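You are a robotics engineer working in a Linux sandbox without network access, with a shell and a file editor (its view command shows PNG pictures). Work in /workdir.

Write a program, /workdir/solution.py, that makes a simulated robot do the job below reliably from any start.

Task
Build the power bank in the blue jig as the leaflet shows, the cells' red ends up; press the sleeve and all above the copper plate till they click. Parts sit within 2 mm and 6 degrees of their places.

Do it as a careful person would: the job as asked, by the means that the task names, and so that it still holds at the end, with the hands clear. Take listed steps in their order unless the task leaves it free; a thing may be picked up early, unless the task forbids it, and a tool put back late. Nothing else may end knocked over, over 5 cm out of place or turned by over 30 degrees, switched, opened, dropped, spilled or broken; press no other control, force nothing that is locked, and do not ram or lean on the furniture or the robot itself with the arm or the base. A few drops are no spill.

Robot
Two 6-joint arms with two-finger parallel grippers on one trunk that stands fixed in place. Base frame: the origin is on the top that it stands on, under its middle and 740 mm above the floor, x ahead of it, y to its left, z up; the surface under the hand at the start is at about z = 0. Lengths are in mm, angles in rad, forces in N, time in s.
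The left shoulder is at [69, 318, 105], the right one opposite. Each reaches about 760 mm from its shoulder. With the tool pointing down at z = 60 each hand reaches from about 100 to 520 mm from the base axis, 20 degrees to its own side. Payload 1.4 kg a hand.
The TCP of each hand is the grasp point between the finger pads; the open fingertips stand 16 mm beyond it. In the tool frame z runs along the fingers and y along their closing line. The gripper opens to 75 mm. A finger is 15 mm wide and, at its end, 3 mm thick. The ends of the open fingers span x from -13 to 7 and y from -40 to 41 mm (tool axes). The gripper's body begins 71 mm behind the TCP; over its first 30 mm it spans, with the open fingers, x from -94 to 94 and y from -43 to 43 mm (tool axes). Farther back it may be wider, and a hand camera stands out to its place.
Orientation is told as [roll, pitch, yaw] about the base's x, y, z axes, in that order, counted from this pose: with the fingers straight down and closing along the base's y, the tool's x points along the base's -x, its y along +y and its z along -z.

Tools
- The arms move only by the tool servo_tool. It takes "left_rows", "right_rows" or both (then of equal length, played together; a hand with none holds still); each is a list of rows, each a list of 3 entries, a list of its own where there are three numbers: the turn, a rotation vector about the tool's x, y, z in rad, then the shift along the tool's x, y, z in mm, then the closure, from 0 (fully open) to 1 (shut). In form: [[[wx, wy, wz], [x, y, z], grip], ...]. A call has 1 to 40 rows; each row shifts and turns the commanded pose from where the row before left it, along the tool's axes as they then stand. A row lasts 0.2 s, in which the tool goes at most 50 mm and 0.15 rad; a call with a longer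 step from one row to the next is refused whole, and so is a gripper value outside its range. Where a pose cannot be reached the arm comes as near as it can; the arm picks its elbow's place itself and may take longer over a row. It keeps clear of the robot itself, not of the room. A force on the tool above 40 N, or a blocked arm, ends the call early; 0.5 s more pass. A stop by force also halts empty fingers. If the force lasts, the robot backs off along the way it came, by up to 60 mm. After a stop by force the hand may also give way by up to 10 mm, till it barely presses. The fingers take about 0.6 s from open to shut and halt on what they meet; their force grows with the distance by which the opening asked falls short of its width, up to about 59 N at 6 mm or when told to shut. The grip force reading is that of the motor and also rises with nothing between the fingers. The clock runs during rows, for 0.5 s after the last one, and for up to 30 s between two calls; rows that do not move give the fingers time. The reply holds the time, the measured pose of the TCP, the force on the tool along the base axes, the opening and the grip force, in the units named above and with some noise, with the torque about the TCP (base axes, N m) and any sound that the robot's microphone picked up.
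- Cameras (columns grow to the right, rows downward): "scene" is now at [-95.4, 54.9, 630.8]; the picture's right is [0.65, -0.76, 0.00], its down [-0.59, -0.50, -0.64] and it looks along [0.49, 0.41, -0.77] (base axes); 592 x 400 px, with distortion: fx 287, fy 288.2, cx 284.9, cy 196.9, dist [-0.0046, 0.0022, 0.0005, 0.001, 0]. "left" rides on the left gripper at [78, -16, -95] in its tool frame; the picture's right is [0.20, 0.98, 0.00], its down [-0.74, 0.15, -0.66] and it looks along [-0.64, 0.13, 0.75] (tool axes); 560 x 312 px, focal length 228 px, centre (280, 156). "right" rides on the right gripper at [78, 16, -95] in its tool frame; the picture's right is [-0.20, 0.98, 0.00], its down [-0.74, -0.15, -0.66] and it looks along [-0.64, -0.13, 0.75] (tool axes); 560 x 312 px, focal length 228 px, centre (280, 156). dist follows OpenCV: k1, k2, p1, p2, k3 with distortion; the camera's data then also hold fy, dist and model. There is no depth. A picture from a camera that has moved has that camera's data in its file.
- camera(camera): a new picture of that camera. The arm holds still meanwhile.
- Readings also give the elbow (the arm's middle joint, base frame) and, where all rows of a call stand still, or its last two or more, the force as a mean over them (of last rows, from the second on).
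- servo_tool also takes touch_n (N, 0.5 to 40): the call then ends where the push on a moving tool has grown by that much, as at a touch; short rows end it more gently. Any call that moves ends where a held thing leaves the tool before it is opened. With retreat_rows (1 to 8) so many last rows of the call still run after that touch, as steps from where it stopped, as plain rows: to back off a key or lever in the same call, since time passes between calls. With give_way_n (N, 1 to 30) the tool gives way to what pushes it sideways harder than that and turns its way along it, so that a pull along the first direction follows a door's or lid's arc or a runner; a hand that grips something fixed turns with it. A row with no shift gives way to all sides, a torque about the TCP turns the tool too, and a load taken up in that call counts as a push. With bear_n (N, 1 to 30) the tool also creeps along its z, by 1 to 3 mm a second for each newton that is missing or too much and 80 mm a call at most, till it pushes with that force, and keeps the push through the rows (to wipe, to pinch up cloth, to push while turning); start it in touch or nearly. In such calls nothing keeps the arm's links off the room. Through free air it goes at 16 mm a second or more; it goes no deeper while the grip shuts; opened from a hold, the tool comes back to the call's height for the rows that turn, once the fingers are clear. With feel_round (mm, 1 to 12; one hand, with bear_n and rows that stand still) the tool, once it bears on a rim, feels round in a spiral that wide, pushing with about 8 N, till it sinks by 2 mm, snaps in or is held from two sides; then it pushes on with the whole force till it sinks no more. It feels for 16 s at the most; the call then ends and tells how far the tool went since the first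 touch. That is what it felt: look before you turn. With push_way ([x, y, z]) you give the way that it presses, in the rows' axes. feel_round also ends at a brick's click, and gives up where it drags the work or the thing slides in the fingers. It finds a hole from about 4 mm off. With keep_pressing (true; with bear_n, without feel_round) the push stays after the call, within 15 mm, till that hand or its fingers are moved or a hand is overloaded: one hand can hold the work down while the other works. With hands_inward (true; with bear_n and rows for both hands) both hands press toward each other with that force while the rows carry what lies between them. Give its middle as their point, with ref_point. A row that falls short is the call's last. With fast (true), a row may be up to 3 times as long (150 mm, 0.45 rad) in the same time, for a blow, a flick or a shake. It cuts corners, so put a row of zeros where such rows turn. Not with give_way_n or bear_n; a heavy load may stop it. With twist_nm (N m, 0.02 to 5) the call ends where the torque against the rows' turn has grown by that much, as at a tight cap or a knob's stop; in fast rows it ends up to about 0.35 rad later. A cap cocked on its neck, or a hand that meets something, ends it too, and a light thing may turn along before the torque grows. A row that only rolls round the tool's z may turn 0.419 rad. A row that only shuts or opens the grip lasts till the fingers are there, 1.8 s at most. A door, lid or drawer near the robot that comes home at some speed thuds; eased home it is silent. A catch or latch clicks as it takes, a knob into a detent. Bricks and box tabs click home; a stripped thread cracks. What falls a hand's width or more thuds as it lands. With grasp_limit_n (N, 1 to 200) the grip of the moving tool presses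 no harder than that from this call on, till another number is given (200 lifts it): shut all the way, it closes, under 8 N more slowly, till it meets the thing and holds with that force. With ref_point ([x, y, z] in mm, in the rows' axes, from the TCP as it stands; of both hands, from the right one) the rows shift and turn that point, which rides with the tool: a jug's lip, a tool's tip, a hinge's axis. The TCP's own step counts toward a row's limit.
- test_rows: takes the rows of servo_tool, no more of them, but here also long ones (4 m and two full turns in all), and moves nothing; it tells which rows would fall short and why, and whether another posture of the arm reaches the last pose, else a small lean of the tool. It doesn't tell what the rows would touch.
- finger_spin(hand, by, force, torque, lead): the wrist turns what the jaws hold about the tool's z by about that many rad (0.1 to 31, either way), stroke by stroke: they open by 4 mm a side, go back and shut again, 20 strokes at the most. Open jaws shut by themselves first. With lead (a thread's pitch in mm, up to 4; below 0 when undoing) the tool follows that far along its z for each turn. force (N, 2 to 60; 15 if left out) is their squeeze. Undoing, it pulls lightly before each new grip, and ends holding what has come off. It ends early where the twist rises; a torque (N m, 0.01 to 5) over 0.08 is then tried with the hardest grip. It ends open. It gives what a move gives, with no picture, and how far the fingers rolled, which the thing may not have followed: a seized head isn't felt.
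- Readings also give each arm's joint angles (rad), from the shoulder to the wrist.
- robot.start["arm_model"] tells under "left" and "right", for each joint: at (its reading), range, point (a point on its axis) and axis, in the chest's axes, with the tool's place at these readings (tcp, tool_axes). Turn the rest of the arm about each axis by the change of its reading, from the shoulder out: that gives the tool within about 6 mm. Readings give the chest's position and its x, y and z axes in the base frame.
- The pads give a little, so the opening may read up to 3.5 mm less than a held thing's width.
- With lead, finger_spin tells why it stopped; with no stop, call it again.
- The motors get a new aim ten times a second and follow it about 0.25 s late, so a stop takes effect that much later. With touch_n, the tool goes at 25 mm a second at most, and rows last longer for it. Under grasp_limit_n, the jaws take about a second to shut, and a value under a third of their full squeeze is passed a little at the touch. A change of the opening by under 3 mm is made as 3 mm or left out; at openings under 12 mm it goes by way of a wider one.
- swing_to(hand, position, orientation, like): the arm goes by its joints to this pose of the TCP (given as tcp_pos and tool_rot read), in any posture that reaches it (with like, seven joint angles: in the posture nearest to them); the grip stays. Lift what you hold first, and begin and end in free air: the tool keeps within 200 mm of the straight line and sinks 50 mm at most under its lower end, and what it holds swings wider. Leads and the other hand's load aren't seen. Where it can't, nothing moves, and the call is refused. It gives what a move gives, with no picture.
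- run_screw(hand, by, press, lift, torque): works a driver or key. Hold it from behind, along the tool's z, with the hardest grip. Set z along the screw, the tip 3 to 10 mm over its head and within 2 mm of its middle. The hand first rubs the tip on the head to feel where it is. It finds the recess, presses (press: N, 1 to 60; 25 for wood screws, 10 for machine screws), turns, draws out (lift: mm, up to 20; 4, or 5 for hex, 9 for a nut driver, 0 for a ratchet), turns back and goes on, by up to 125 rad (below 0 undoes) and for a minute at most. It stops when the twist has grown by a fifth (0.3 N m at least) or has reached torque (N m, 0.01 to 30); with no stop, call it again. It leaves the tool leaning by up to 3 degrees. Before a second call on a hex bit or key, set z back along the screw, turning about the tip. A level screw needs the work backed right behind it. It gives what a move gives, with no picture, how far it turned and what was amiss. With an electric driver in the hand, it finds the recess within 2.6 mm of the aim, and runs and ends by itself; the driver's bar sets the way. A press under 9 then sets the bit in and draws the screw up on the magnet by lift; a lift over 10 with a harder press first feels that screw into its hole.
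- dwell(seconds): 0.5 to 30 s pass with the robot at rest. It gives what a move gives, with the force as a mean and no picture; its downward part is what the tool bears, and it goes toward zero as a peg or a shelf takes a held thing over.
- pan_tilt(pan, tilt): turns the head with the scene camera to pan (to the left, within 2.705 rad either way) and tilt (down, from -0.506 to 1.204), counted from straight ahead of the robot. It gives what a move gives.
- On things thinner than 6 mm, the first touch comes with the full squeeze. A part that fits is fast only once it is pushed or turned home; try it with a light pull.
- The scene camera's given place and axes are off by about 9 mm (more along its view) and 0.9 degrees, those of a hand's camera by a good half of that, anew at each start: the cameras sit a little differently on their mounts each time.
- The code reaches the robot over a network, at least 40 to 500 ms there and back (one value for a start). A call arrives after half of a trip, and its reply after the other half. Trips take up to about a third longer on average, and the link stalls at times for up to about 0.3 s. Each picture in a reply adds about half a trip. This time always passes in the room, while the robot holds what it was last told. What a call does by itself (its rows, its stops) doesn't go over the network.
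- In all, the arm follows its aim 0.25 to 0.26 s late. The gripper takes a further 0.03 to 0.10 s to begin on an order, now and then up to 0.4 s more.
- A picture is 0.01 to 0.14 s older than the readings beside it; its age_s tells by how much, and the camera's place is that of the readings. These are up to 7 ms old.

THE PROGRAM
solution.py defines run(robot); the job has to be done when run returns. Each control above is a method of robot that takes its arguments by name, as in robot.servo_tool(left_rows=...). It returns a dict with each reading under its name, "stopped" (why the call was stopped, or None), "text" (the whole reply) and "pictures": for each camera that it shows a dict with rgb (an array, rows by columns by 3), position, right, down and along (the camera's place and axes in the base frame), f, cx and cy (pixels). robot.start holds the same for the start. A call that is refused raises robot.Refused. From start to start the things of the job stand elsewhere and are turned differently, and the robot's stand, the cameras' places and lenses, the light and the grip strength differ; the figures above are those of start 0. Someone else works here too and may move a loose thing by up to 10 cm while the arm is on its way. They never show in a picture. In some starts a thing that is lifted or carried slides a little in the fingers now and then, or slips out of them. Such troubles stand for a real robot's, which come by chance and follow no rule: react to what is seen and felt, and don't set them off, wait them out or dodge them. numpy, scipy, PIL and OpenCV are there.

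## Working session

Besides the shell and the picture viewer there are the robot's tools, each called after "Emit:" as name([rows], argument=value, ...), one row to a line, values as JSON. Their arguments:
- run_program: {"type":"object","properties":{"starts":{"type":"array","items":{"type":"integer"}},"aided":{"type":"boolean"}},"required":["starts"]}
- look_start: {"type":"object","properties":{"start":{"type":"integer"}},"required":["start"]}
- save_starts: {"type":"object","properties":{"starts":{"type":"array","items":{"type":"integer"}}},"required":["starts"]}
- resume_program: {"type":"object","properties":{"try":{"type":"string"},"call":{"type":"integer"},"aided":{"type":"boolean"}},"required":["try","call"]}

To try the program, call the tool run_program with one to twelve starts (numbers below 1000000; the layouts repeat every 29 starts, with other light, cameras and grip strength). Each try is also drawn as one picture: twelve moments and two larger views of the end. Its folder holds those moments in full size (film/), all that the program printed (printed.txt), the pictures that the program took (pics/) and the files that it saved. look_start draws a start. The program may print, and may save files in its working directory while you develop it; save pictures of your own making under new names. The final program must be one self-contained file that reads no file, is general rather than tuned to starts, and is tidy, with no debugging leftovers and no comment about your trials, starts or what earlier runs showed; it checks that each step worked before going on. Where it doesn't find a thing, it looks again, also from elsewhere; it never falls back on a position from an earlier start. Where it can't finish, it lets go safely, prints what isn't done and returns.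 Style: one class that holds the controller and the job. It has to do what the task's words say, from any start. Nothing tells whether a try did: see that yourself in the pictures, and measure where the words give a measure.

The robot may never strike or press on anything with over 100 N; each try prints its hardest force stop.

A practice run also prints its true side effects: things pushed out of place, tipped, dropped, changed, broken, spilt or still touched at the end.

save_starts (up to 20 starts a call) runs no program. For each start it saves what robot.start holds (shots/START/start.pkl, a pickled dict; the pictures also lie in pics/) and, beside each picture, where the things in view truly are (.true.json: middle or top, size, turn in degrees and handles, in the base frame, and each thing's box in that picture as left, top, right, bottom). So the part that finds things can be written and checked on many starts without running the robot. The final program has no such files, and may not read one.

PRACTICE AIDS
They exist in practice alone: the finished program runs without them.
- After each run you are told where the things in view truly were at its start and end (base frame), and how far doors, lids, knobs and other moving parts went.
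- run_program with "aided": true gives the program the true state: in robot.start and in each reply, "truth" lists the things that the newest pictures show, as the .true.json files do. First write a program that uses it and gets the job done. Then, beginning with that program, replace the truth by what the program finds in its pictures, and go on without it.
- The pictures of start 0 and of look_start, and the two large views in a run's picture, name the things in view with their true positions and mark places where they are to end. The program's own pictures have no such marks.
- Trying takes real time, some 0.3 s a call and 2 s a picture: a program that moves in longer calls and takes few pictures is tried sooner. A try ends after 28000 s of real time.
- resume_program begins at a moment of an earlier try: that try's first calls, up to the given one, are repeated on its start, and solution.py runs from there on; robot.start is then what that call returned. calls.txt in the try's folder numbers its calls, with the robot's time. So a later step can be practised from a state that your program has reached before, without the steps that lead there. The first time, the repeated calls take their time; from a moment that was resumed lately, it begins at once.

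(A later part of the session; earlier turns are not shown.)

```bash
cd /workdir && cat src/40_survey.py src/60_job.py src/90_run.py
```

```text
    # ------------------------------------------------------------------ things

    def add(self, name, place, loft=0.3, wobble=0.0, built=False, free=100.0):
        """Enters a thing, with the doubt in its height, tilt and place. Records compare by their number."""
        self.count += 1
        self.things.append(Record(number=self.count, name=name, pose=place, level=place[2, 3], loft=loft,
                                  wobble=wobble, free=free, proof=1.0, built=built, slot=None, looks=0))
        return self.things[-1]

    def middle(self, thing):
        return carry(thing.pose, Z * self.models[thing.name].top / 2)

    def around(self, thing=None):
        """The other things, as shapes that may hide one."""
        posts = [("post", pose(place)) for place in [np.zeros(3)] + [arm.base for arm in self.arms.values()]]
        return posts + [(other.name, other.pose) for other in self.things if other is not thing and other.name not in ("tray", "foot")]

    def missing(self):
        """The names of the parts of which too few are known for sure."""
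        names = [thing.name for thing in self.things if thing.proof >= SURE]
        return [name for name in PARTS if names.count(name) < (len(HOLES) if name == "cell" else 1)]

    def loose(self, name=None):
        return [thing for thing in self.things if not thing.built and name in (None, thing.name)]

    def tall(self):
        """The names of the loose parts that could be in the hand's way wherever someone puts them."""
        return [thing.name for thing in self.loose() if self.models[thing.name].top > 20]

    def look(self, arm):
        view = self.view_of(arm.name, self.robot.camera(camera=arm.name)["pictures"][arm.name])
        view.joints = self.joints_for(arm, view.told @ inverse(arm.mount))
        view.opening = arm.opening + 1.6 * bool(arm.held)
        arm.joints = view.joints
        self.place_view(view)
        self.mask_fingers(view)
        return view

    def shows(self, view, point, limit=360):
        pixel, ray = self.project(view, point), point - view.pose[:3, 3]
        inside = (pixel > -15).all() and (pixel < np.array(view.free.shape[::-1]) + 15).all()
        return inside and norm(ray) < limit and ray @ view.pose[:3, 2] > 40

    def sight(self, view, thing, least=3.0):
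        """Looks for a known thing in a view, as far round its place as that is in doubt."""
        parts, doubt = [(thing.name, np.eye(4))], self.doubt_in(view, thing)
        reach = 2.5 * np.sqrt(np.diag(doubt)[3:].max())
        others = self.before(view, parts, thing.pose, self.around(thing), reach)
        first, widths = thing.pose, (2, 1, 0.6)
        if max(reach, least) > 3:
            swing = 0 if self.models[thing.name].radius < 15 else min(2.5 * doubt[2, 2] ** 0.5, 0.25)
            doubt = doubt + spread(0, least / 2, least / 2, 0)
            first = self.locate(view, parts, first, doubt, np.clip(reach, least, 70), swing, others).pose
            widths = (3, 2, 1, 0.6) if reach > 20 else widths
        found = self.grade(view, parts, self.fit(view, parts, thing.pose, doubt, others, first, widths), others)
        nearness = np.clip((400 - norm(self.middle(thing) - view.pose[:3, 3])) / 170, 0, 1)
        found.proof = max(found.quality - self.models[thing.name].fair, -0.2) * nearness * np.clip(2 * found.share - 0.7, 0, 1)
        return found

    def review(self, view, things):
        """Sights things in a view; what it confirms gains proof and serves the calibration."""
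        for thing in things:
            if self.shows(view, self.middle(thing)):
                found = self.sight(view, thing, 20 if thing.name == "foot" else 3)
                self.say("  sight", thing.name, thing.number, found.score, found.fill, found.quality, found.share, gap(thing.pose, found.pose)[2:] * [57, 1, 1, 1])
                thing.proof = min(thing.proof + found.proof * (not thing.built), 1.0)
                if (found.share > 0.4 or found.count > 60) and found.quality > self.models[thing.name].fair + 0.03:
                    self.note(view, thing, found)
                elif found.share > 0.5 and not thing.built:
                    view.denied.append(thing)
                if thing.proof < 0:
                    self.things.remove(thing)
        if view.seen:
            self.calibrate()
            self.place_view(view)

    def cover(self, view, mask, points, margin=2):
        """Blanks the hull of some points in a mask of the view."""
        points = points[(points - view.pose[:3, 3]) @ view.pose[:3, 2] > 15]
        if len(points) > 2:
            hull = cv2.convexHull(np.int32(np.rint(self.project(view, points))))
            cv2.fillConvexPoly(mask, hull, 0)
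            cv2.polylines(mask, [hull], True, 0, 2 * margin)

    def unexplained(self, view, name, colour):
        """A mask of where in a view a patch of a colour may tell of another part of one kind."""
        mask, corners = view.free.copy(), np.array(list(itertools.product((-1, 1), repeat=3)))
        for place, half, _ in self.fixtures(self.arms[view.camera]) if colour in NEUTRAL else ():
            if max(half) < 400:
                edges = np.linspace(corners * (1, 1, -1), corners, 8).reshape(-1, 3)
                self.cover(view, mask, carry(place, edges * half * (0.85, 0.85, 1)), 0)
        for thing in self.things:
            model = self.models[thing.name]
            rival = thing.name != name and model.radius * model.top < 300 and not thing.built
            solid = thing.name not in BEARERS or thing.name == "foot" and colour == "black"
            if solid and thing.proof >= SURE and not rival and thing not in view.denied:
                self.cover(view, mask, carry(thing.pose, model.skin))
        return mask

    def blobs(self, view, colour, mask, least=6):
        """The pixels of each patch of a colour, the largest first."""
        patches = np.uint8(self.colour_map(view, colour) > 0.6) & mask
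        if colour == "grey":
            patches = cv2.morphologyEx(patches, cv2.MORPH_OPEN, np.ones((7, 7)))
        count, labels, stats, _ = cv2.connectedComponentsWithStats(patches)
        large = sorted((k for k in range(1, count) if stats[k, 4] >= least), key=lambda k: -stats[k, 4])
        return [np.argwhere(labels == k)[:, ::-1] for k in large[:40]]

    def tipped(self, name, point, yaw, tilt=np.pi / 2):
        """The pose of a round part that rests with its middle over a point and its top tilted toward a yaw."""
        model = self.models[name]
        height = (model.half[0] - 1) * np.sin(tilt) + model.top / 2 * abs(np.cos(tilt))
        return flat(*point, yaw) @ pose(Z * height, turn(Y * tilt)) @ pose(-Z * model.top / 2)

    def guesses(self, view, name, blob, height):
        """The poses that a patch suggests for a part, each with how far to search in yaw."""
        part = PARTS[name]
        spot = self.unproject(view, blob.mean(0), part.level + height)[:2]
        points = np.array([self.unproject(view, pixel, part.level + min(height, 9))[:2] for pixel in blob[::len(blob) // 60 + 1]])
        axis, centre = np.linalg.eigh(np.cov(points.T))[1][:, 1], (*points.mean(0), 0)
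        yaw = np.arctan2(axis[1], axis[0])
        if part.turns:
            yaw -= np.pi / 2 * (name == "port cover")
            swing = np.pi / 2 if height > 15 else 0.35
            return [(flat(*spot, part.level, yaw + k * np.pi), swing) for k in range(3 - part.turns)]
        standing = [flat(*spot)] + [self.swapped(name, flat(*spot))] * (name in self.dropped and name in MARKS)
        return [(place, 0) for place in standing + (self.fallen(name, centre, yaw) if height < 40 else [])]

    def fallen(self, name, point, yaw):
        """The ways in which a round part may lie or lean over a point."""
        places = [self.tipped(name, point, yaw + k * np.pi / 5) for k in range(0, 10, 5 if name == "cell" else 1)]
        return places + [self.tipped(name, point, k * np.pi / 3, 0.6) for k in range(6 * (name == "indicator"))]

    def on_table(self, point):
        return (-60 < point[0] < self.jig.pose[0, 3] + 340 and -400 < point[1] - self.jig.pose[1, 3] < 560
                and self.distances(self.boxes(self.walls), np.r_[point[:2], 5, 0][None]).min() > -8)

    def discover(self, view, name):
        """Looks for more parts of one kind in the unexplained parts of a view."""
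        part, model = PARTS[name], self.models[name]
        for colour, height, size in part.cues:
            mask = self.unexplained(view, name, colour)
            for blob in self.blobs(view, colour, mask):
                spot = self.unproject(view, blob.mean(0), part.level + height)
                ray = spot - view.pose[:3, 3]
                extent = np.sqrt(len(blob) * (unit(ray) @ view.pose[:3, 2]) ** 3) * norm(ray) / view.f
                if not (0.5 < extent / size < 1.7 and norm(ray) < 330 and self.on_table(spot)) or self.lookup(mask, blob).mean() < 0.5:
                    continue
                self.try_out(view, name, self.guesses(view, name, blob, height), 4 if model.radius < 15 else 10 + height / 3, mask)

    def best_fits(self, view, name, guesses, reach):
        """The fits of the most promising guesses at a part, the best first."""
        parts, (loft, wobble) = [(name, np.eye(4))], self.unrest(name)
        others = self.before(view, parts, guesses[0][0], self.around(), 40)
        others = [other for other in others if other[0] != name or norm(gap(other[1], guesses[0][0])[3:]) > 12]
        offers = [offer for place, swing in guesses
                  for offer in self.search(view, parts, place, reach, swing, others)[:3 if swing else 1]]
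        fits = [self.grade(view, parts, self.fit(view, parts, place, spread(wobble + 0.3, 20, 10, loft + 0.7), others), others)
                for score, place in sorted(offers, key=lambda offer: -offer[0])[:4] if score > 0.15]
        return sorted((found for found in fits if found.share > 0.6), key=lambda found: -found.quality)

    def small(self, name):
        return self.models[name].radius < 15 and name != "cell"

    def unrest(self, name):
        """By how many mm and degrees a loose part may be off its level and off the plumb."""
        return (4.0, 4.0) if self.small(name) else (1.0 if PARTS[name].level else 0.3, 0.0)

    def try_out(self, view, name, guesses, reach, mask):
        """Fits the most promising guesses at a part and claims the best of them."""
        model, fits = self.models[name], self.best_fits(view, name, guesses, reach)
        self.say("  guess", name, [(round(float(f.quality), 2), f.pose[:3, 3].round(), float(f.pose[2, 2].round(1))) for f in fits[:2]])
        for found in fits[:3]:
            if found.quality > max(model.fair + 0.05, 0.8 * fits[0].quality) and self.claim(name, found.pose):
                self.cover(view, mask, carry(found.pose, model.skin))

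    def rested(self, name, place, level):
        """The pose on a level support that is nearest to a fitted one."""
        tilt = np.arccos(np.clip(place[2, 2], -1, 1))
        if tilt > 2.5:
            return self.swapped(name, self.rested(name, self.swapped(name, place), level))
        if tilt < (0.42 if name == "indicator" else 0.9):
            return flat(*place[:2, 3], level, yaw_of(place))
        middle = carry(place, Z * self.models[name].top / 2)
        return self.tipped(name, (*middle[:2], level), np.arctan2(place[1, 2], place[0, 2]), tilt if tilt < 0.9 else np.pi / 2)

    def weigh(self, thing):
        """A thing's fits in all kept views that show it, and the proof that they add up to."""
        fits = [(view, self.sight(view, thing)) for view in self.views if self.shows(view, self.middle(thing))]
        return fits, sum(found.proof for _, found in fits)

    def clash(self, first, second):
        """Whether two things would take up the same room."""
        small, large = sorted((first, second), key=lambda thing: self.models[thing.name].radius)
        if large.name == "tray" and small.name != "tray" or large.name in BEARERS and self.models[small.name].radius < 15:
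            return False
        model = self.models[large.name]
        beyond = np.abs(carry(inverse(large.pose), self.middle(small)) - Z * model.top / 2) - np.r_[model.half, model.top / 2 + 10]
        return beyond.max() < 0.4 * min(self.models[small.name].half)

    def claim(self, name, place):
        """Enters a newly fitted part, unless the kept views deny it or favour another in its room."""
        known = self.things
        thing = self.add(name, self.rested(name, place, PARTS[name].level), *self.unrest(name))
        rivals = [other for other in known[:-1] if self.clash(thing, other)]
        self.things = rest = [other for other in known[:-1] if other not in rivals]
        fits, proof = self.weigh(thing)
        if proof < 0.03 or any(other.built or self.weigh(other)[1] > proof - 0.02 for other in rivals):
            self.things = known[:-1]
            return False
        self.things, thing.proof = rest + [thing], min(proof, 1.0)
        for other in rivals:
            other.proof = -1
        for view, found in fits:
            if found.proof > 0:
                self.note(view, thing, found)
        self.calibrate(1)
        self.say("  NEW", name, thing.number, proof, self.middle(thing), thing.pose[2, 2], [(o.name, o.number) for o in rivals])
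        return True

    def scan(self, view, but=None):
        """Takes from a view all that it tells of the arm's errors and of the things on the table, but for one."""
        things = [thing for thing in self.things if thing not in self.stack[1:] and thing is not but]
        for large in (True, False):
            self.review(view, [thing for thing in things if (self.models[thing.name].radius > 30) == large])
        self.views = self.views[-17:] + [view]
        self.interest *= 1 - 0.85 * self.coverage(view, self.table, True)
        for name in sorted({*self.missing(), *self.tall(), *(thing.name for thing in view.denied)}, key=lambda name: -self.models[name].radius * self.models[name].top):
            self.discover(view, name)
        for kept in self.views:
            self.place_view(kept)
            kept.maps = {key: value for key, value in kept.maps.items() if key == "edges"}
        for first, second in itertools.combinations(self.things, 2):
            if first.name == second.name and min(first.proof, second.proof) >= 0 and not second.built and self.clash(first, second):
                weaker = min(first, second, key=lambda thing: thing.proof + thing.built)
                weaker.proof = -1
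                self.things.remove(weaker)

    # ------------------------------------------------------------------ survey

    def find_jig(self, views):
        fits = []
        for view in views:
            for blob in self.blobs(view, "blue", view.free, 250)[:6]:
                place = self.unproject(view, blob.mean(0), 10)
                if 100 < place[0] < 450:
                    fits.append(self.locate(view, [("jig", np.eye(4))], flat(*place[:2], 0, -np.pi / 2),
< truncated lines 248-268 >
...e(sheet.any(0), ahead[sheet.argmax(0)], np.inf)
            front = foot < np.percentile(foot[sheet.any(0)], 25) + 14
            slope, offset = np.polyfit(across[front], foot[front], 1)
            low, high = across[front][[0, -1]]
            place = flat(offset + slope * (low + high) / 2, (low + high) / 2, 0, -slope) @ pose(axes=turn(Y * LEAFLET_LEAN))
            boxes.append((place @ pose((60 - margin, 0, 140)), (60, (high - low) / 2 + margin + 5, 200), 0))
        return boxes

    def viewpoint(self, arm, target, distance):
        """A random posture, or None, from which the camera has a point in front of the fingers."""
        outward = unit((target - arm.base) * (1, 1, 0))
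        spot = carry(self.mount_of(arm), unit(np.array([0, -0.28, 1])) * distance)
        yaw, lean, roll = self.chance.uniform((-1.7, -0.3, -0.25), (1.7, 0.8, 0.25))
        axes = turn(np.cross(outward, Z) * lean) @ turn(outward * roll) @ turn(Z * (np.arctan2(*outward[1::-1]) + yaw)) @ DOWN
        return self.reach(arm, pose(target - axes @ spot, axes), 0.08)

    def sight_fingers(self, view):
        free, view.free = view.free, np.ones_like(view.free)
        parts, doubt = [("fingers", np.eye(4))], spread(0.8, 0.8, 6, 6)
        fits = [self.fit(view, parts, view.tool, doubt, first=first, widths=(3, 2, 1, 0.6))
                for _, first in self.search(view, parts, view.tool, 14, 0, axes=view.pose[:3, :3])]
        found, view.free = max(fits, key=lambda found: found.score), free
        if found.score > 0.5:
            self.note(view, None, found)

    def study(self, arm):
        """Calibrates an arm on pictures of the jig and of its own fingers, which it returns."""
        views, target = [], self.jig.pose[:3, 3]
        for distance in (330, 270, 230, 200, 200):
            boxes, margin = self.obstacles(arm), min(self.slop(arm), 45) + 8
            postures = []
            for extra in np.repeat(np.arange(0, 200, 20), 60):
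                joints = self.viewpoint(arm, target, distance + extra)
                if joints is not None and self.room(arm, joints, boxes, CRUISE - 5) > margin:
                    postures.append(joints)
                    if len(postures) == (25 if views else 1):
                        break
            postures.sort(key=lambda joints: -min([norm((joints - view.joints) * (2, 1, 1, 1, 2, 0.6)) for view in views] + [9]))
            if any(self.travel(arm, joints) for joints in postures[:4]):
                views.append(self.look(arm))
                self.learn(views[-1])
        arm.last, arm.studied = views[-1], True
        return views

    def learn(self, view):
        self.sight_fingers(view)
        found = self.sight(view, self.jig)
        if found.quality > 0.27 and found.share > 0.4:
            self.note(view, self.jig, found)
        self.calibrate(3)

    def rescan(self, view):
        """Scans a view that was taken before its arm was calibrated."""
        self.place_view(view)
        self.mask_fingers(view)
        view.seen[:] = [seen for seen in view.seen if not seen.thing]
        self.sightings = [sighting for sighting in self.sightings if sighting.seen]
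        self.scan(view)

    def coverage(self, view, points, exact=False):
        """How well a view shows each point of the table, from 0 to 1; exactly, with what hides them."""
        rays = points - view.pose[:3, 3]
        pixels = self.project(view, points)
        shown = ((pixels > 12) & (pixels < np.array(view.free.shape[::-1]) - 12)).all(1)
        shown &= (self.lookup(view.free, pixels) > 0) & (-rays[:, 2] > 0.5 * norm(rays)) & (rays @ view.pose[:3, 2] > 50)
        for name, place in self.around() if exact else ():
            if self.models[name].radius > 30 and self.models[name].top > 20:
                chosen = shown & (norm(points[:, :2] - place[:2, 3]) > 20)
                shown[chosen] = ~self.hides(name, place, view.pose[:3, 3], points[chosen])
        return shown * np.clip((360 - norm(rays)) / 130, 0, 1)

    def preview(self, arm, joints):
        """What is known beforehand of the view at some readings."""
        place = self.tool_at(arm, joints) @ self.mount_of(arm)
        return Record(pose=place, f=arm.last.f, centre=arm.last.centre, free=arm.last.free)

    def go_round(self, arm, thing, usual):
        """Takes the camera where it sees an end of a lying thing, or another side than at the usual readings."""
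        middle, boxes, offers = self.middle(thing), self.obstacles(arm), []
        known = unit(self.preview(arm, usual).pose[:3, 3] - middle)
        for distance in self.chance.uniform(175, 240, 300):
            joints = self.viewpoint(arm, middle, distance)
            if joints is not None:
                view = self.preview(arm, joints)
                ray = unit(view.pose[:3, 3] - middle)
                worth = min(abs(ray @ thing.pose[:3, 2]), 0.7) if self.lying(thing) else min(norm(ray - known), 0.55)
                worth *= self.coverage(view, middle[None], True)[0]
                offers.append((worth - 0.04 * norm(joints - usual) - distance / 1000, joints))
        offers.sort(key=lambda offer: -offer[0])
        free = (joints for _, joints in offers if self.room(arm, joints, boxes, CRUISE - 10) > 8)
        return any(self.travel(arm, joints) for joints in itertools.islice(free, 3))

    def best_views(self, arm, points, interest):
        """The postures of an arm that show most of what is of interest, each with its worth."""
        boxes, offers = self.obstacles(arm), []
        for target in points[self.chance.choice(len(points), 300, p=interest / interest.sum())]:
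            joints = self.viewpoint(arm, target, self.chance.uniform(170, 280))
            if joints is not None:
                view = self.preview(arm, joints)
                offers.append((self.coverage(view, points) @ interest, joints, view))
        offers.sort(key=lambda offer: -offer[0])
        free = (offer for offer in offers if self.room(arm, offer[1], boxes, CRUISE - 10) > 10)
        return [(self.coverage(view, points, True) @ interest, arm, joints) for _, joints, view in itertools.islice(free, 6)]

    def use(self, arm):
        """Parks the other arm."""
        for other in self.arms.values():
            if other is not arm:
                self.park(other)
        self.busy = arm

    def explore(self, names, limit=40):
        """Looks at the least known parts of the table until no part of these names is missing."""
        for _ in range(limit):
            if not set(names) & set(self.missing()):
                break
            doubtful = [thing for thing in self.loose() if thing.proof < SURE and thing.name in self.missing()]
            points = np.vstack([self.table] + [self.middle(thing) + Z * self.models[thing.name].top / 4 for thing in doubtful])
            interest = np.r_[self.interest, [(20 + 200 * thing.proof) * 0.5 ** thing.looks for thing in doubtful]] + 1e-6
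            offers = [offer for arm in self.arms.values() for offer in self.best_views(arm, points, interest)]
            for worth, arm, joints in sorted(offers, key=lambda offer: -offer[0] * (1.5 if offer[1] is self.busy else 1)):
                self.use(arm)
                if self.travel(arm, joints):
                    break
            view = self.look(self.busy)
            self.say("explore", self.busy.name, worth, self.interest.sum(), self.missing(), [(t.name, round(float(t.proof), 2)) for t in doubtful])
            for thing in doubtful:
                thing.looks += self.coverage(view, self.middle(thing)[None])[0]
            self.scan(view)
        return not set(names) & set(self.missing())

    def anchor(self, scenes, margin):
        """Gives the scene camera's views their poses by the large known things, and finds the walls anew."""
        parts = [(thing.name, inverse(self.jig.pose) @ thing.pose) for thing in self.things if self.models[thing.name].radius > 30]
        for view in scenes:
            found = self.locate(view, parts, self.jig.pose, spread(1, 1, 12, 10), 30, 0.0)
            found = self.fit(view, parts, self.jig.pose, spread(1, 1, 12, 10), first=found.pose)
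            self.say("anchor", found.score, gap(self.jig.pose, found.pose) * [57, 57, 57, 1, 1, 1])
            if found.score > 0.25:
                view.pose = self.jig.pose @ inverse(found.pose) @ view.pose
        self.walls = self.find_walls(scenes, margin)

    def find_furniture(self, scenes):
        """Enters the rack and the trays, which low fingers could meet; the next job's tray is kept clear of."""
        for name, offset in (("rack", (-185, 15)), ("next tray", (415, 30))):
            fits = [self.locate(view, [(name, np.eye(4))], self.jig.pose @ flat(*offset), spread(0.3, 20, 50, 0.5), 80, 0.4, self.around())
                    for view in scenes]
            found = max(fits, key=lambda found: found.score * found.share)
            self.say(name, found.score, found.quality, found.pose[:3, 3])
            if found.score > 0.33 and name == "rack":
                self.add(name, self.rested(name, found.pose, 0), built=True)
            elif found.score > 0.33:
                place = self.rested(name, found.pose, 0)
                self.walls += [(raised(place, 4), (75, 110, 4), 0), (raised(place, 12), (60, 100, 12), 0)]
        for plate in self.loose("copper plate")[:1]:
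            yaw = wrap(yaw_of(plate.pose) + np.pi / 2, np.pi) - np.pi / 2
            self.add("tray", flat(*plate.pose[:2, 3], 0, yaw) @ flat(35, 0), built=True)

    def survey(self):
        """Finds the jig, calibrates both arms and finds all parts; False if there is no jig."""
        for arm in self.arms.values():
            self.park(arm)
        scenes = []
        for pans in ((0.55, -0.45), (0.1, 1.0, -0.9)):
            for pan in pans if not self.jig else ():
                self.robot.pan_tilt(pan=pan, tilt=0.95)
                scenes.append(self.view_of("scene", self.robot.camera(camera="scene")["pictures"]["scene"]))
            self.jig = self.jig or self.find_jig(scenes)
        if not self.jig:
            return False
        x, y = self.jig.pose[:2, 3]
        self.walls = self.find_walls(scenes, 25)
        self.table = np.array([(a, b, 10) for a in np.arange(-15, x + 300, 15) for b in np.arange(y - 370, y + 520, 15) if self.on_table((a, b))], float)
        self.interest = np.exp(-norm(self.table - (x + 40, y + 40, 10)) / 400)
        views = []
        for arm in sorted(self.arms.values(), key=lambda arm: -norm(arm.base - self.jig.pose[:3, 3])):
            self.use(arm)
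            views += self.study(arm)
        for arm in self.arms.values():
            self.add("foot", pose(arm.base), 0.5, built=True, free=0.01)
        for view in views[::-1]:
            self.rescan(view)
        self.anchor(scenes, 8)
        self.explore(PARTS)
        self.anchor(scenes, 3)
        self.find_furniture(scenes)
        return True


    # ------------------------------------------------------------------ the job

    def at_hand(self, name):
        """The loose parts of a kind, the nearest to the jig first; they are searched for if none is known."""
        if not any(thing.proof >= SURE for thing in self.loose(name)):
            self.explore([name])
        things = [thing for thing in self.loose(name) if thing.proof >= SURE] or self.loose(name)
        return sorted(things, key=lambda thing: norm(self.middle(thing) - self.jig.pose[:3, 3]))

    def shift(self, thing):
        """Stands a part on a free spot from which it can be seated; False if there is no way to."""
        plan = self.plan_standing(thing) or self.plan_laying(thing)
        self.say("SHIFT", thing.name, thing.pose[:3, 3], plan and (plan.arm.name, plan.cost, plan.put.place[:3, 3], plan.put.place[2, 2], plan.grasp.tool[:3, 2]))
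        if plan and self.pick(plan) and not self.put_down(plan.arm, plan.put.place, plan.put.opening):
            self.set_aside(plan)
        return plan is not None

    def riders(self, bearer):
        """The small parts that lie on or in a thing."""
        model = self.models[bearer.name]
        return [thing for thing in self.loose() if self.models[thing.name].radius < 15 and thing is not bearer
                and (np.abs(carry(inverse(bearer.pose), self.middle(thing))[:2]) < model.half + 2).all()]

    def neighbours(self, thing):
        """The loose parts that stand close enough to a part to be in the hand's way, the nearest first."""
        def apart(other):
            return norm(self.middle(other) - self.middle(thing)) - self.models[other.name].radius - self.models[thing.name].radius

        return sorted((other for other in self.loose() if other is not thing and apart(other) < 50), key=apart)

    def turn_button(self):
        """The button's ends look alike but only one of them clicks: if it will not, it counts as upended."""
        self.say("TURN")
        self.button_tried = True
        for thing in self.loose("button"):
            self.put_right(thing, self.swapped("button", thing.pose))

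    def mount(self, name, hole):
        """Fetches one part and seats it, first moving what is in the way; whether it is done."""
        for _ in range(18):
            things = self.at_hand(name)
            if not things:
                return False
            riders = self.riders(things[0]) + self.riders(self.jig) if name == "bottom cap" else []
            if riders and self.shift(riders[0]):
                continue
            plan = next(filter(None, (self.plan_seating(thing, self.seat_of(name, hole)) for thing in things)), None)
            if plan:
                self.say("PLAN", name, plan.arm.name, plan.cost, plan.thing.pose[:3, 3], plan.grasp.tool[:3, 2], plan.pick.opening)
                offset = inverse(self.jig.pose) @ plan.put.place
                if self.pick(plan) and self.seat(plan, self.jig.pose @ offset):
                    return True
                self.set_aside(plan)
                if plan.refused and name == "button":
                    self.turn_button()
            elif not any(self.shift(thing) for thing in things + self.neighbours(things[0])):
                return False
        return False

    def build(self):
        if not self.jig:
            self.survey()
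            self.stack = [self.jig]
            self.say([(t.name, self.middle(t).round().tolist(), round(float(t.proof), 2)) for t in self.things])
            self.say("blind", self.blind())
            self.mark("surveyed")
        steps = [(name, hole) for name in PARTS for hole in (HOLES if name == "cell" else [(0, 0, 0)])]
        for name, hole in steps[len(self.stack) - 1:globals().get("UPTO", 99)]:
            if not self.mount(name, hole):
                print("Not done:", name)
                break
            self.mark("built " + name)
        self.park(self.busy)

def run(robot):
    PowerBank(robot).build()
```

```bash
cd /workdir && cat src/45_plan.py; sed -n 244,272p src/40_survey.py
```

```text
    # ------------------------------------------------------------------ planning

    @staticmethod
    def lying(thing):
        return abs(thing.pose[2, 2]) < 0.5

    @staticmethod
    def upended(thing):
        return thing.pose[2, 2] < -0.5

    def swapped(self, name, place):
        """A round part's pose with its ends swapped."""
        return place @ pose(Z * self.models[name].top, DOWN)

    def spins(self, name, place):
        """The poses in which a part is the same as in this one, for all that is known, and a hand can close on it level."""
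        turns = PARTS[name].turns or (24 if abs(place[2, 2]) > 0.97 else 2)
        spins = [place @ flat(0, 0, 0, 2 * np.pi * k / turns) for k in range(turns)]
        if name == "button" and abs(place[2, 2]) < 0.5 and not self.button_tried:
            spins += [self.swapped(name, spin) for spin in spins]
        return spins

    @staticmethod
    def grasp(place, angle, width, cost):
        """The fingertips at a place on a part, closing along its y and tilted from its z about that line."""
        return Record(tool=place @ pose(axes=turn(Y * angle) @ DOWN) @ pose(-TIP), width=width, cost=cost)

    def upright_grasps(self, name):
        part = PARTS[name]
        holds = [(flat(0, 0, part.tip, np.pi / 2 * (name == "port cover")), part.width, 0)]
        if name == "bottom cap":
            holds += [(flat(0, y, 2.5), 5, 12) for y in (-25.5, 25.5)]
        if part.turns == 1:
            holds += [(flat(0, 0, part.tip, np.pi), part.width, 0)]
        return [self.grasp(place @ pose(Z * 6 * abs(np.sin(angle))), angle, width, cost + more * (1 + (part.level > 0)))
                for place, width, cost in holds for tilt, more in {0: 0, 8: 0.5, 16: 2, 24: 5, 32: 10}.items()
                for angle in np.radians(sorted({-tilt, tilt}))]

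    def lying_grasps(self, name, tilts):
        """Grasps of a round part whose x points up or down, at some tilts from its axis."""
        width, top = PARTS[name].width, self.models[name].top
        return [self.grasp(pose((np.sign(angle) * max(2 + 6 * abs(np.cos(angle)) - width / 2, -4), 0, 0.6 * top)), angle, width, cost)
                for tilt, cost in tilts.items() for angle in np.radians([-tilt, tilt])]

    def end_grasps(self, name):
        """Grasps of a lying round part by its ends."""
        width, top = PARTS[name].width, self.models[name].top
        return [self.grasp(pose((width / 2 - 2 - 6 * np.sin(abs(angle)), 0, top / 2), np.c_[-way * Y, way * Z, -X]), angle, top, 3 + 4 * abs(angle))
                for way in (-1, 1) for angle in np.radians([0, -20, 20, 38])]

    def strain(self, arm, place, grasp, rise=15):
        """What speaks against an arm's having a grasp on a part at a pose and rising straight from there."""
        tool, postures = place @ grasp.tool, []
        for height in (-4, rise):
            postures.append(self.reach(arm, raised(tool, height), 0.03, min(grasp.width + 11, 75)))
            if postures[-1] is None:
                return np.inf
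        margins = np.minimum(postures - JOINT_LOW, JOINT_HIGH - postures).min(0)
        cramped = 0.15 * max(25 - self.guard(arm, postures[0], grasp.width), 0)
        return cramped + 10 * np.maximum(0.25 - margins, 0).sum() + norm(tool[:3, 3] - arm.base) / 150 + abs(postures[0][5])

    def clearance(self, arm, tool, opening, boxes, heights):
        """The least room of the empty hand at some heights on its way up from a pose."""
        room = np.inf
        for step in np.diff(heights, prepend=0):
            tool = self.lifted(arm, tool, step, opening)
            if tool is None or room < -7:
                return -99
            balls = self.balls_of(arm, self.reach(arm, tool, 0.0, opening), opening)
            tips = balls[:, 3] + norm(balls[:, :3] - tool[:3, 3]) < 25
            room = min(room, self.distances(boxes, balls).min(), (balls[:, 2] - balls[:, 3] + 5 * tips).min() - 2)
        return room

    def cheapest(self, arm, places, grasp, rise, weigh, limit):
        """The best of a part's poses for a grasp, by their cost, the arm's strain and a dearer weighing."""
        offers = [(cost + self.strain(arm, place, grasp, rise), place) for cost, place in places if cost < limit]
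        best = Record(cost=np.inf)
        for cost, place in sorted(offers, key=lambda offer: offer[0])[:40]:
            if cost < min(best.cost, limit):
                more, opening = weigh(place @ grasp.tool)
                more += self.failed(arm, place @ grasp.tool)
                if cost + more < best.cost:
                    best = Record(cost=cost + more, place=place, opening=opening)
        return best

    def weigh_pick(self, arm, tool, width, boxes):
        """What speaks against bringing open fingers down round a width, and the best opening for it."""
        rooms = {}
        for opening in (min(width + extra, 75) for extra in (17, 11, 7)):
            rooms[opening] = self.clearance(arm, tool, opening, boxes, (2.5, 10, 25, 55, 85))
            if not -7 < rooms[opening] < (opening - width) / 2 - 3.5:
                break
        opening = max(rooms, key=rooms.get)
        return (0.6 * max(6 - rooms[opening], 0) ** 2 if rooms[opening] > 1 else np.inf), opening

    def stop_over(self, arm, tool, width, boxes):
        """How far over a pose the hand has to stay for its fingers to be free of all that stands there."""
        heights = (height for height in np.r_[0:8:1.0, 8:25:2.0]
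                   if self.clearance(arm, tool, width + 3, boxes, (height + 0.5,)) > 0.3)
        return next(heights, np.inf)

    def weigh_put(self, arm, tool, width, boxes, slack):
        """What speaks against letting go of a part at most `slack` over its place, and the opening for it."""
        height, opening = self.stop_over(arm, tool, width, boxes) if slack else 0, min(width + (7 if slack else 16), 75)
        heights = height + np.array([4, 15, 40] if slack else [0.5, 15, 50, 85])
        room = self.clearance(arm, tool, opening, boxes, heights) if height <= slack else -1
        return (0.3 * height + 0.4 * max(4 + 2 * (not slack) - room, 0) ** 2 if room > 0.5 else np.inf), opening

    def failed(self, arm, tool):
        """What speaks against a pose near which the arm has failed before."""
        return sum(6 for name, other in self.failures if name == arm.name and norm(gap(tool, other) * (60, 60, 60, 1, 1, 1)) < 14)

    def best_pick(self, arm, grasp, places, boxes, limit):
        return self.cheapest(arm, places, grasp, 15, lambda tool: self.weigh_pick(arm, tool, grasp.width, boxes), limit)

    def best_put(self, arm, grasp, places, boxes, rise, slack, limit):
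        return self.cheapest(arm, places, grasp, rise, lambda tool: self.weigh_put(arm, tool, grasp.width, boxes, slack), limit)

    def plan(self, thing, grasps, targets, rise=15, slack=0.0):
        """The best arm, grasp and pair of poses to take a part to one of some targets, or None."""
        best, starts = Record(cost=PLAN_LIMIT), [(0, place) for place in self.spins(thing.name, thing.pose)]
        for arm in self.arms.values():
            boxes, without = self.obstacles(arm), self.obstacles(arm, [thing])
            for grasp in sorted(grasps, key=lambda grasp: grasp.cost):
                cost = grasp.cost + (arm is not self.busy)
                pick = self.best_pick(arm, grasp, starts, boxes, best.cost - cost - 1)
                put = self.best_put(arm, grasp, targets, without, rise, slack, best.cost - cost - pick.cost)
                if cost + pick.cost + put.cost < best.cost:
                    best = Record(cost=cost + pick.cost + put.cost, thing=thing, arm=arm, grasp=grasp, pick=pick, put=put,
                                  refused=False)
        return best if best.cost < PLAN_LIMIT else None

    def seat_of(self, name, hole=(0, 0, 0)):
        """Where a part belongs, whether or not the parts under it are there yet."""
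        base = self.jig.pose if PARTS[name].on == "jig" else self.seat_of(PARTS[name].on)
        return base @ pose(np.add(PARTS[name].seat, hole))

    def stack_top(self):
        return max(thing.pose[2, 3] + self.models[thing.name].top for thing in self.stack)

    def plan_seating(self, thing, seat):
        """A plan that takes a part straight to its seat, or None."""
        if self.lying(thing) or self.upended(thing):
            return None
        part = PARTS[thing.name]
        rise = max(self.stack_top() - seat[2, 3] if thing.name in ("cell", "sleeve") else 0, part.entry) + 10
        targets = [(0, place) for place in self.spins(thing.name, seat)]
        return self.plan(thing, self.upright_grasps(thing.name), targets, rise, max(part.entry - 1.5, 1))

    def free_spots(self, thing):
        """Some spots of bare table near the jig, well apart, each with what speaks against it."""
        boxes = self.boxes([(other.pose @ place, half, corner) for other in self.things if other is not thing
                            for place, half, corner in self.models[other.name].boxes] + self.fixtures(self.busy))
        room = self.measure(boxes, self.table * (1, 1, 0.3)).min(0) - self.models[thing.name].radius
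        away = self.table[:, :2] - self.jig.pose[:2, 3]
        costs = 0.15 * np.maximum(55 - room, 0) + norm(away) / 150 + 10 * self.interest
        spots = []
        for index in np.argsort(costs):
            point = self.table[index, :2]
            fair = room[index] > 14 and -250 < away[index, 1] < 400 and 110 < point[0] < self.jig.pose[0, 3] + 170
            if fair and len(spots) < 14 and all(norm(point - other) > 44 for _, other in spots):
                spots.append((costs[index], point))
        return spots

    def plan_standing(self, thing):
        """A plan that stands a part on a free spot from which one of the arms can seat it, or None."""
        name, part, lying = thing.name, PARTS[thing.name], self.lying(thing)
        if part.level and name != "port cover" or self.upended(thing):
            return None
        seats = self.spins(name, self.seat_of(name))
        onward = [(arm, grasp, grasp.cost + min(self.strain(arm, seat, grasp, part.entry + 10) for seat in seats))
                  for arm in self.arms.values() for grasp in self.upright_grasps(name) if grasp.cost < 5]
        onward = sorted((way for way in onward if way[2] < np.inf), key=lambda way: way[2])[:6]
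        leans = {0: 0, 10: 0.5, 17: 1.5, 24: 5} if lying and name != "cell" else {0: 0}
        targets = []
        for cost, point in self.free_spots(thing):
            yaws = np.arange(12) * np.pi / 6
            ways = [min((more + self.strain(arm, flat(*point, 0, yaw), grasp) for arm, grasp, more in onward), default=np.inf) for yaw in yaws]
            for index, yaw in enumerate(yaws):
                way = min(ways[index::12] if part.turns == 1 else ways[index % 6::6] if part.turns else ways)
                targets += [(cost + way + more, self.tipped(name, (*point, 0), yaw, np.radians(lean)) @ flat(0, 0, 0, spin))
                            for lean, more in leans.items() for spin in ((0, np.pi) if lean else (0,)) if way < np.inf]
        return self.plan(thing, self.lying_grasps(name, RAISING) if lying else self.upright_grasps(name), targets)

    def plan_laying(self, thing):
        """A plan that lays a lying or upended round part on a free spot where it is easy to raise, or None."""
        name, targets = thing.name, []
        if PARTS[name].turns or thing.pose[2, 2] > 0.5:
            return None
        if self.upended(thing):
            grasps = self.lying_grasps(name, {172: 2, 160: 0, 148: 1, 136: 4})
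            leans = {90: 0, 104: 0.5, 116: 2} if name != "indicator" else {90: 0}
        else:
            grasps = self.lying_grasps(name, {90: 0, 72: 1, 108: 1, 55: 3, 125: 3}) + self.end_grasps(name)
            leans = {90: 0}
        arms = [(arm, self.obstacles(arm, [thing])) for arm in self.arms.values()]
        for (cost, point), yaw in itertools.product(self.free_spots(thing), np.arange(12) * np.pi / 6):
            spins = [(0, spin) for spin in self.spins(name, self.tipped(name, (*point, 0), yaw))]
            way = 9
            for (arm, boxes), grasp in itertools.product(arms, self.lying_grasps(name, {60: 0})):
                way = min(way, self.best_pick(arm, grasp, spins, boxes, way).cost)
            targets += [(cost + way + more, self.tipped(name, (*point, 0), yaw, np.radians(lean)) @ flat(0, 0, 0, spin))
                        for lean, more in leans.items() for spin in (0, np.pi) if way < 9]
        return self.plan(thing, grasps, targets)
            for blob in self.blobs(view, "blue", view.free, 250)[:6]:
                place = self.unproject(view, blob.mean(0), 10)
                if 100 < place[0] < 450:
                    fits.append(self.locate(view, [("jig", np.eye(4))], flat(*place[:2], 0, -np.pi / 2),
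                                            spread(1, 10, 20, 8), 25, 0.2))
        best = max(fits, key=lambda found: found.score * found.share, default=None)
        if best is None or best.score < 0.25:
            return None
        return self.add("jig", flat(*best.pose[:2, 3], 0, yaw_of(best.pose)), 0.1, built=True)

    def find_walls(self, views, margin):
        """Boxes for the wall at the table's left end and for the leaflets that lean at its back."""
        x, y = self.jig.pose[:2, 3]
        ahead, across = np.arange(x + 170, x + 400, 2.0), np.arange(y - 1000, y + 800, 4.0)
        grid = np.dstack([*np.meshgrid(ahead, across, indexing="ij"), np.zeros((len(ahead), len(across)))])
        maps = {colour: np.max([cv2.remap(self.colour_map(view, colour), np.float32(self.project(view, grid)), None, cv2.INTER_LINEAR)
                                for view in views], 0) > 0.5 for colour in ("paper", "wood")}
        wall = max(across[maps["wood"].mean(0) > 0.3].max(initial=0), y + 450)
        boxes = [(pose((0, wall - margin + 500, 0)), (2000, 500, 2000), 0)]
        paper = cv2.morphologyEx(np.uint8(maps["paper"] & (across < wall - 30)), cv2.MORPH_OPEN, np.ones((2, 2)))
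        count, labels, stats, _ = cv2.connectedComponentsWithStats(cv2.morphologyEx(paper, cv2.MORPH_CLOSE, np.ones((9, 9))))
        for label in np.flatnonzero((stats[:, 2] > 40) & (stats[:, 1] + stats[:, 3] == len(ahead)) & (np.arange(count) > 0)):
            hull = cv2.convexHull(np.argwhere(labels == label)[:, ::-1])
            sheet = cv2.fillConvexPoly(np.zeros_like(paper), hull, 1) > 0
            foot = np.where(sheet.any(0), ahead[sheet.argmax(0)], np.inf)
            front = foot < np.percentile(foot[sheet.any(0)], 25) + 14
            slope, offset = np.polyfit(across[front], foot[front], 1)
            low, high = across[front][[0, -1]]
            place = flat(offset + slope * (low + high) / 2, (low + high) / 2, 0, -slope) @ pose(axes=turn(Y * LEAFLET_LEAN))
```

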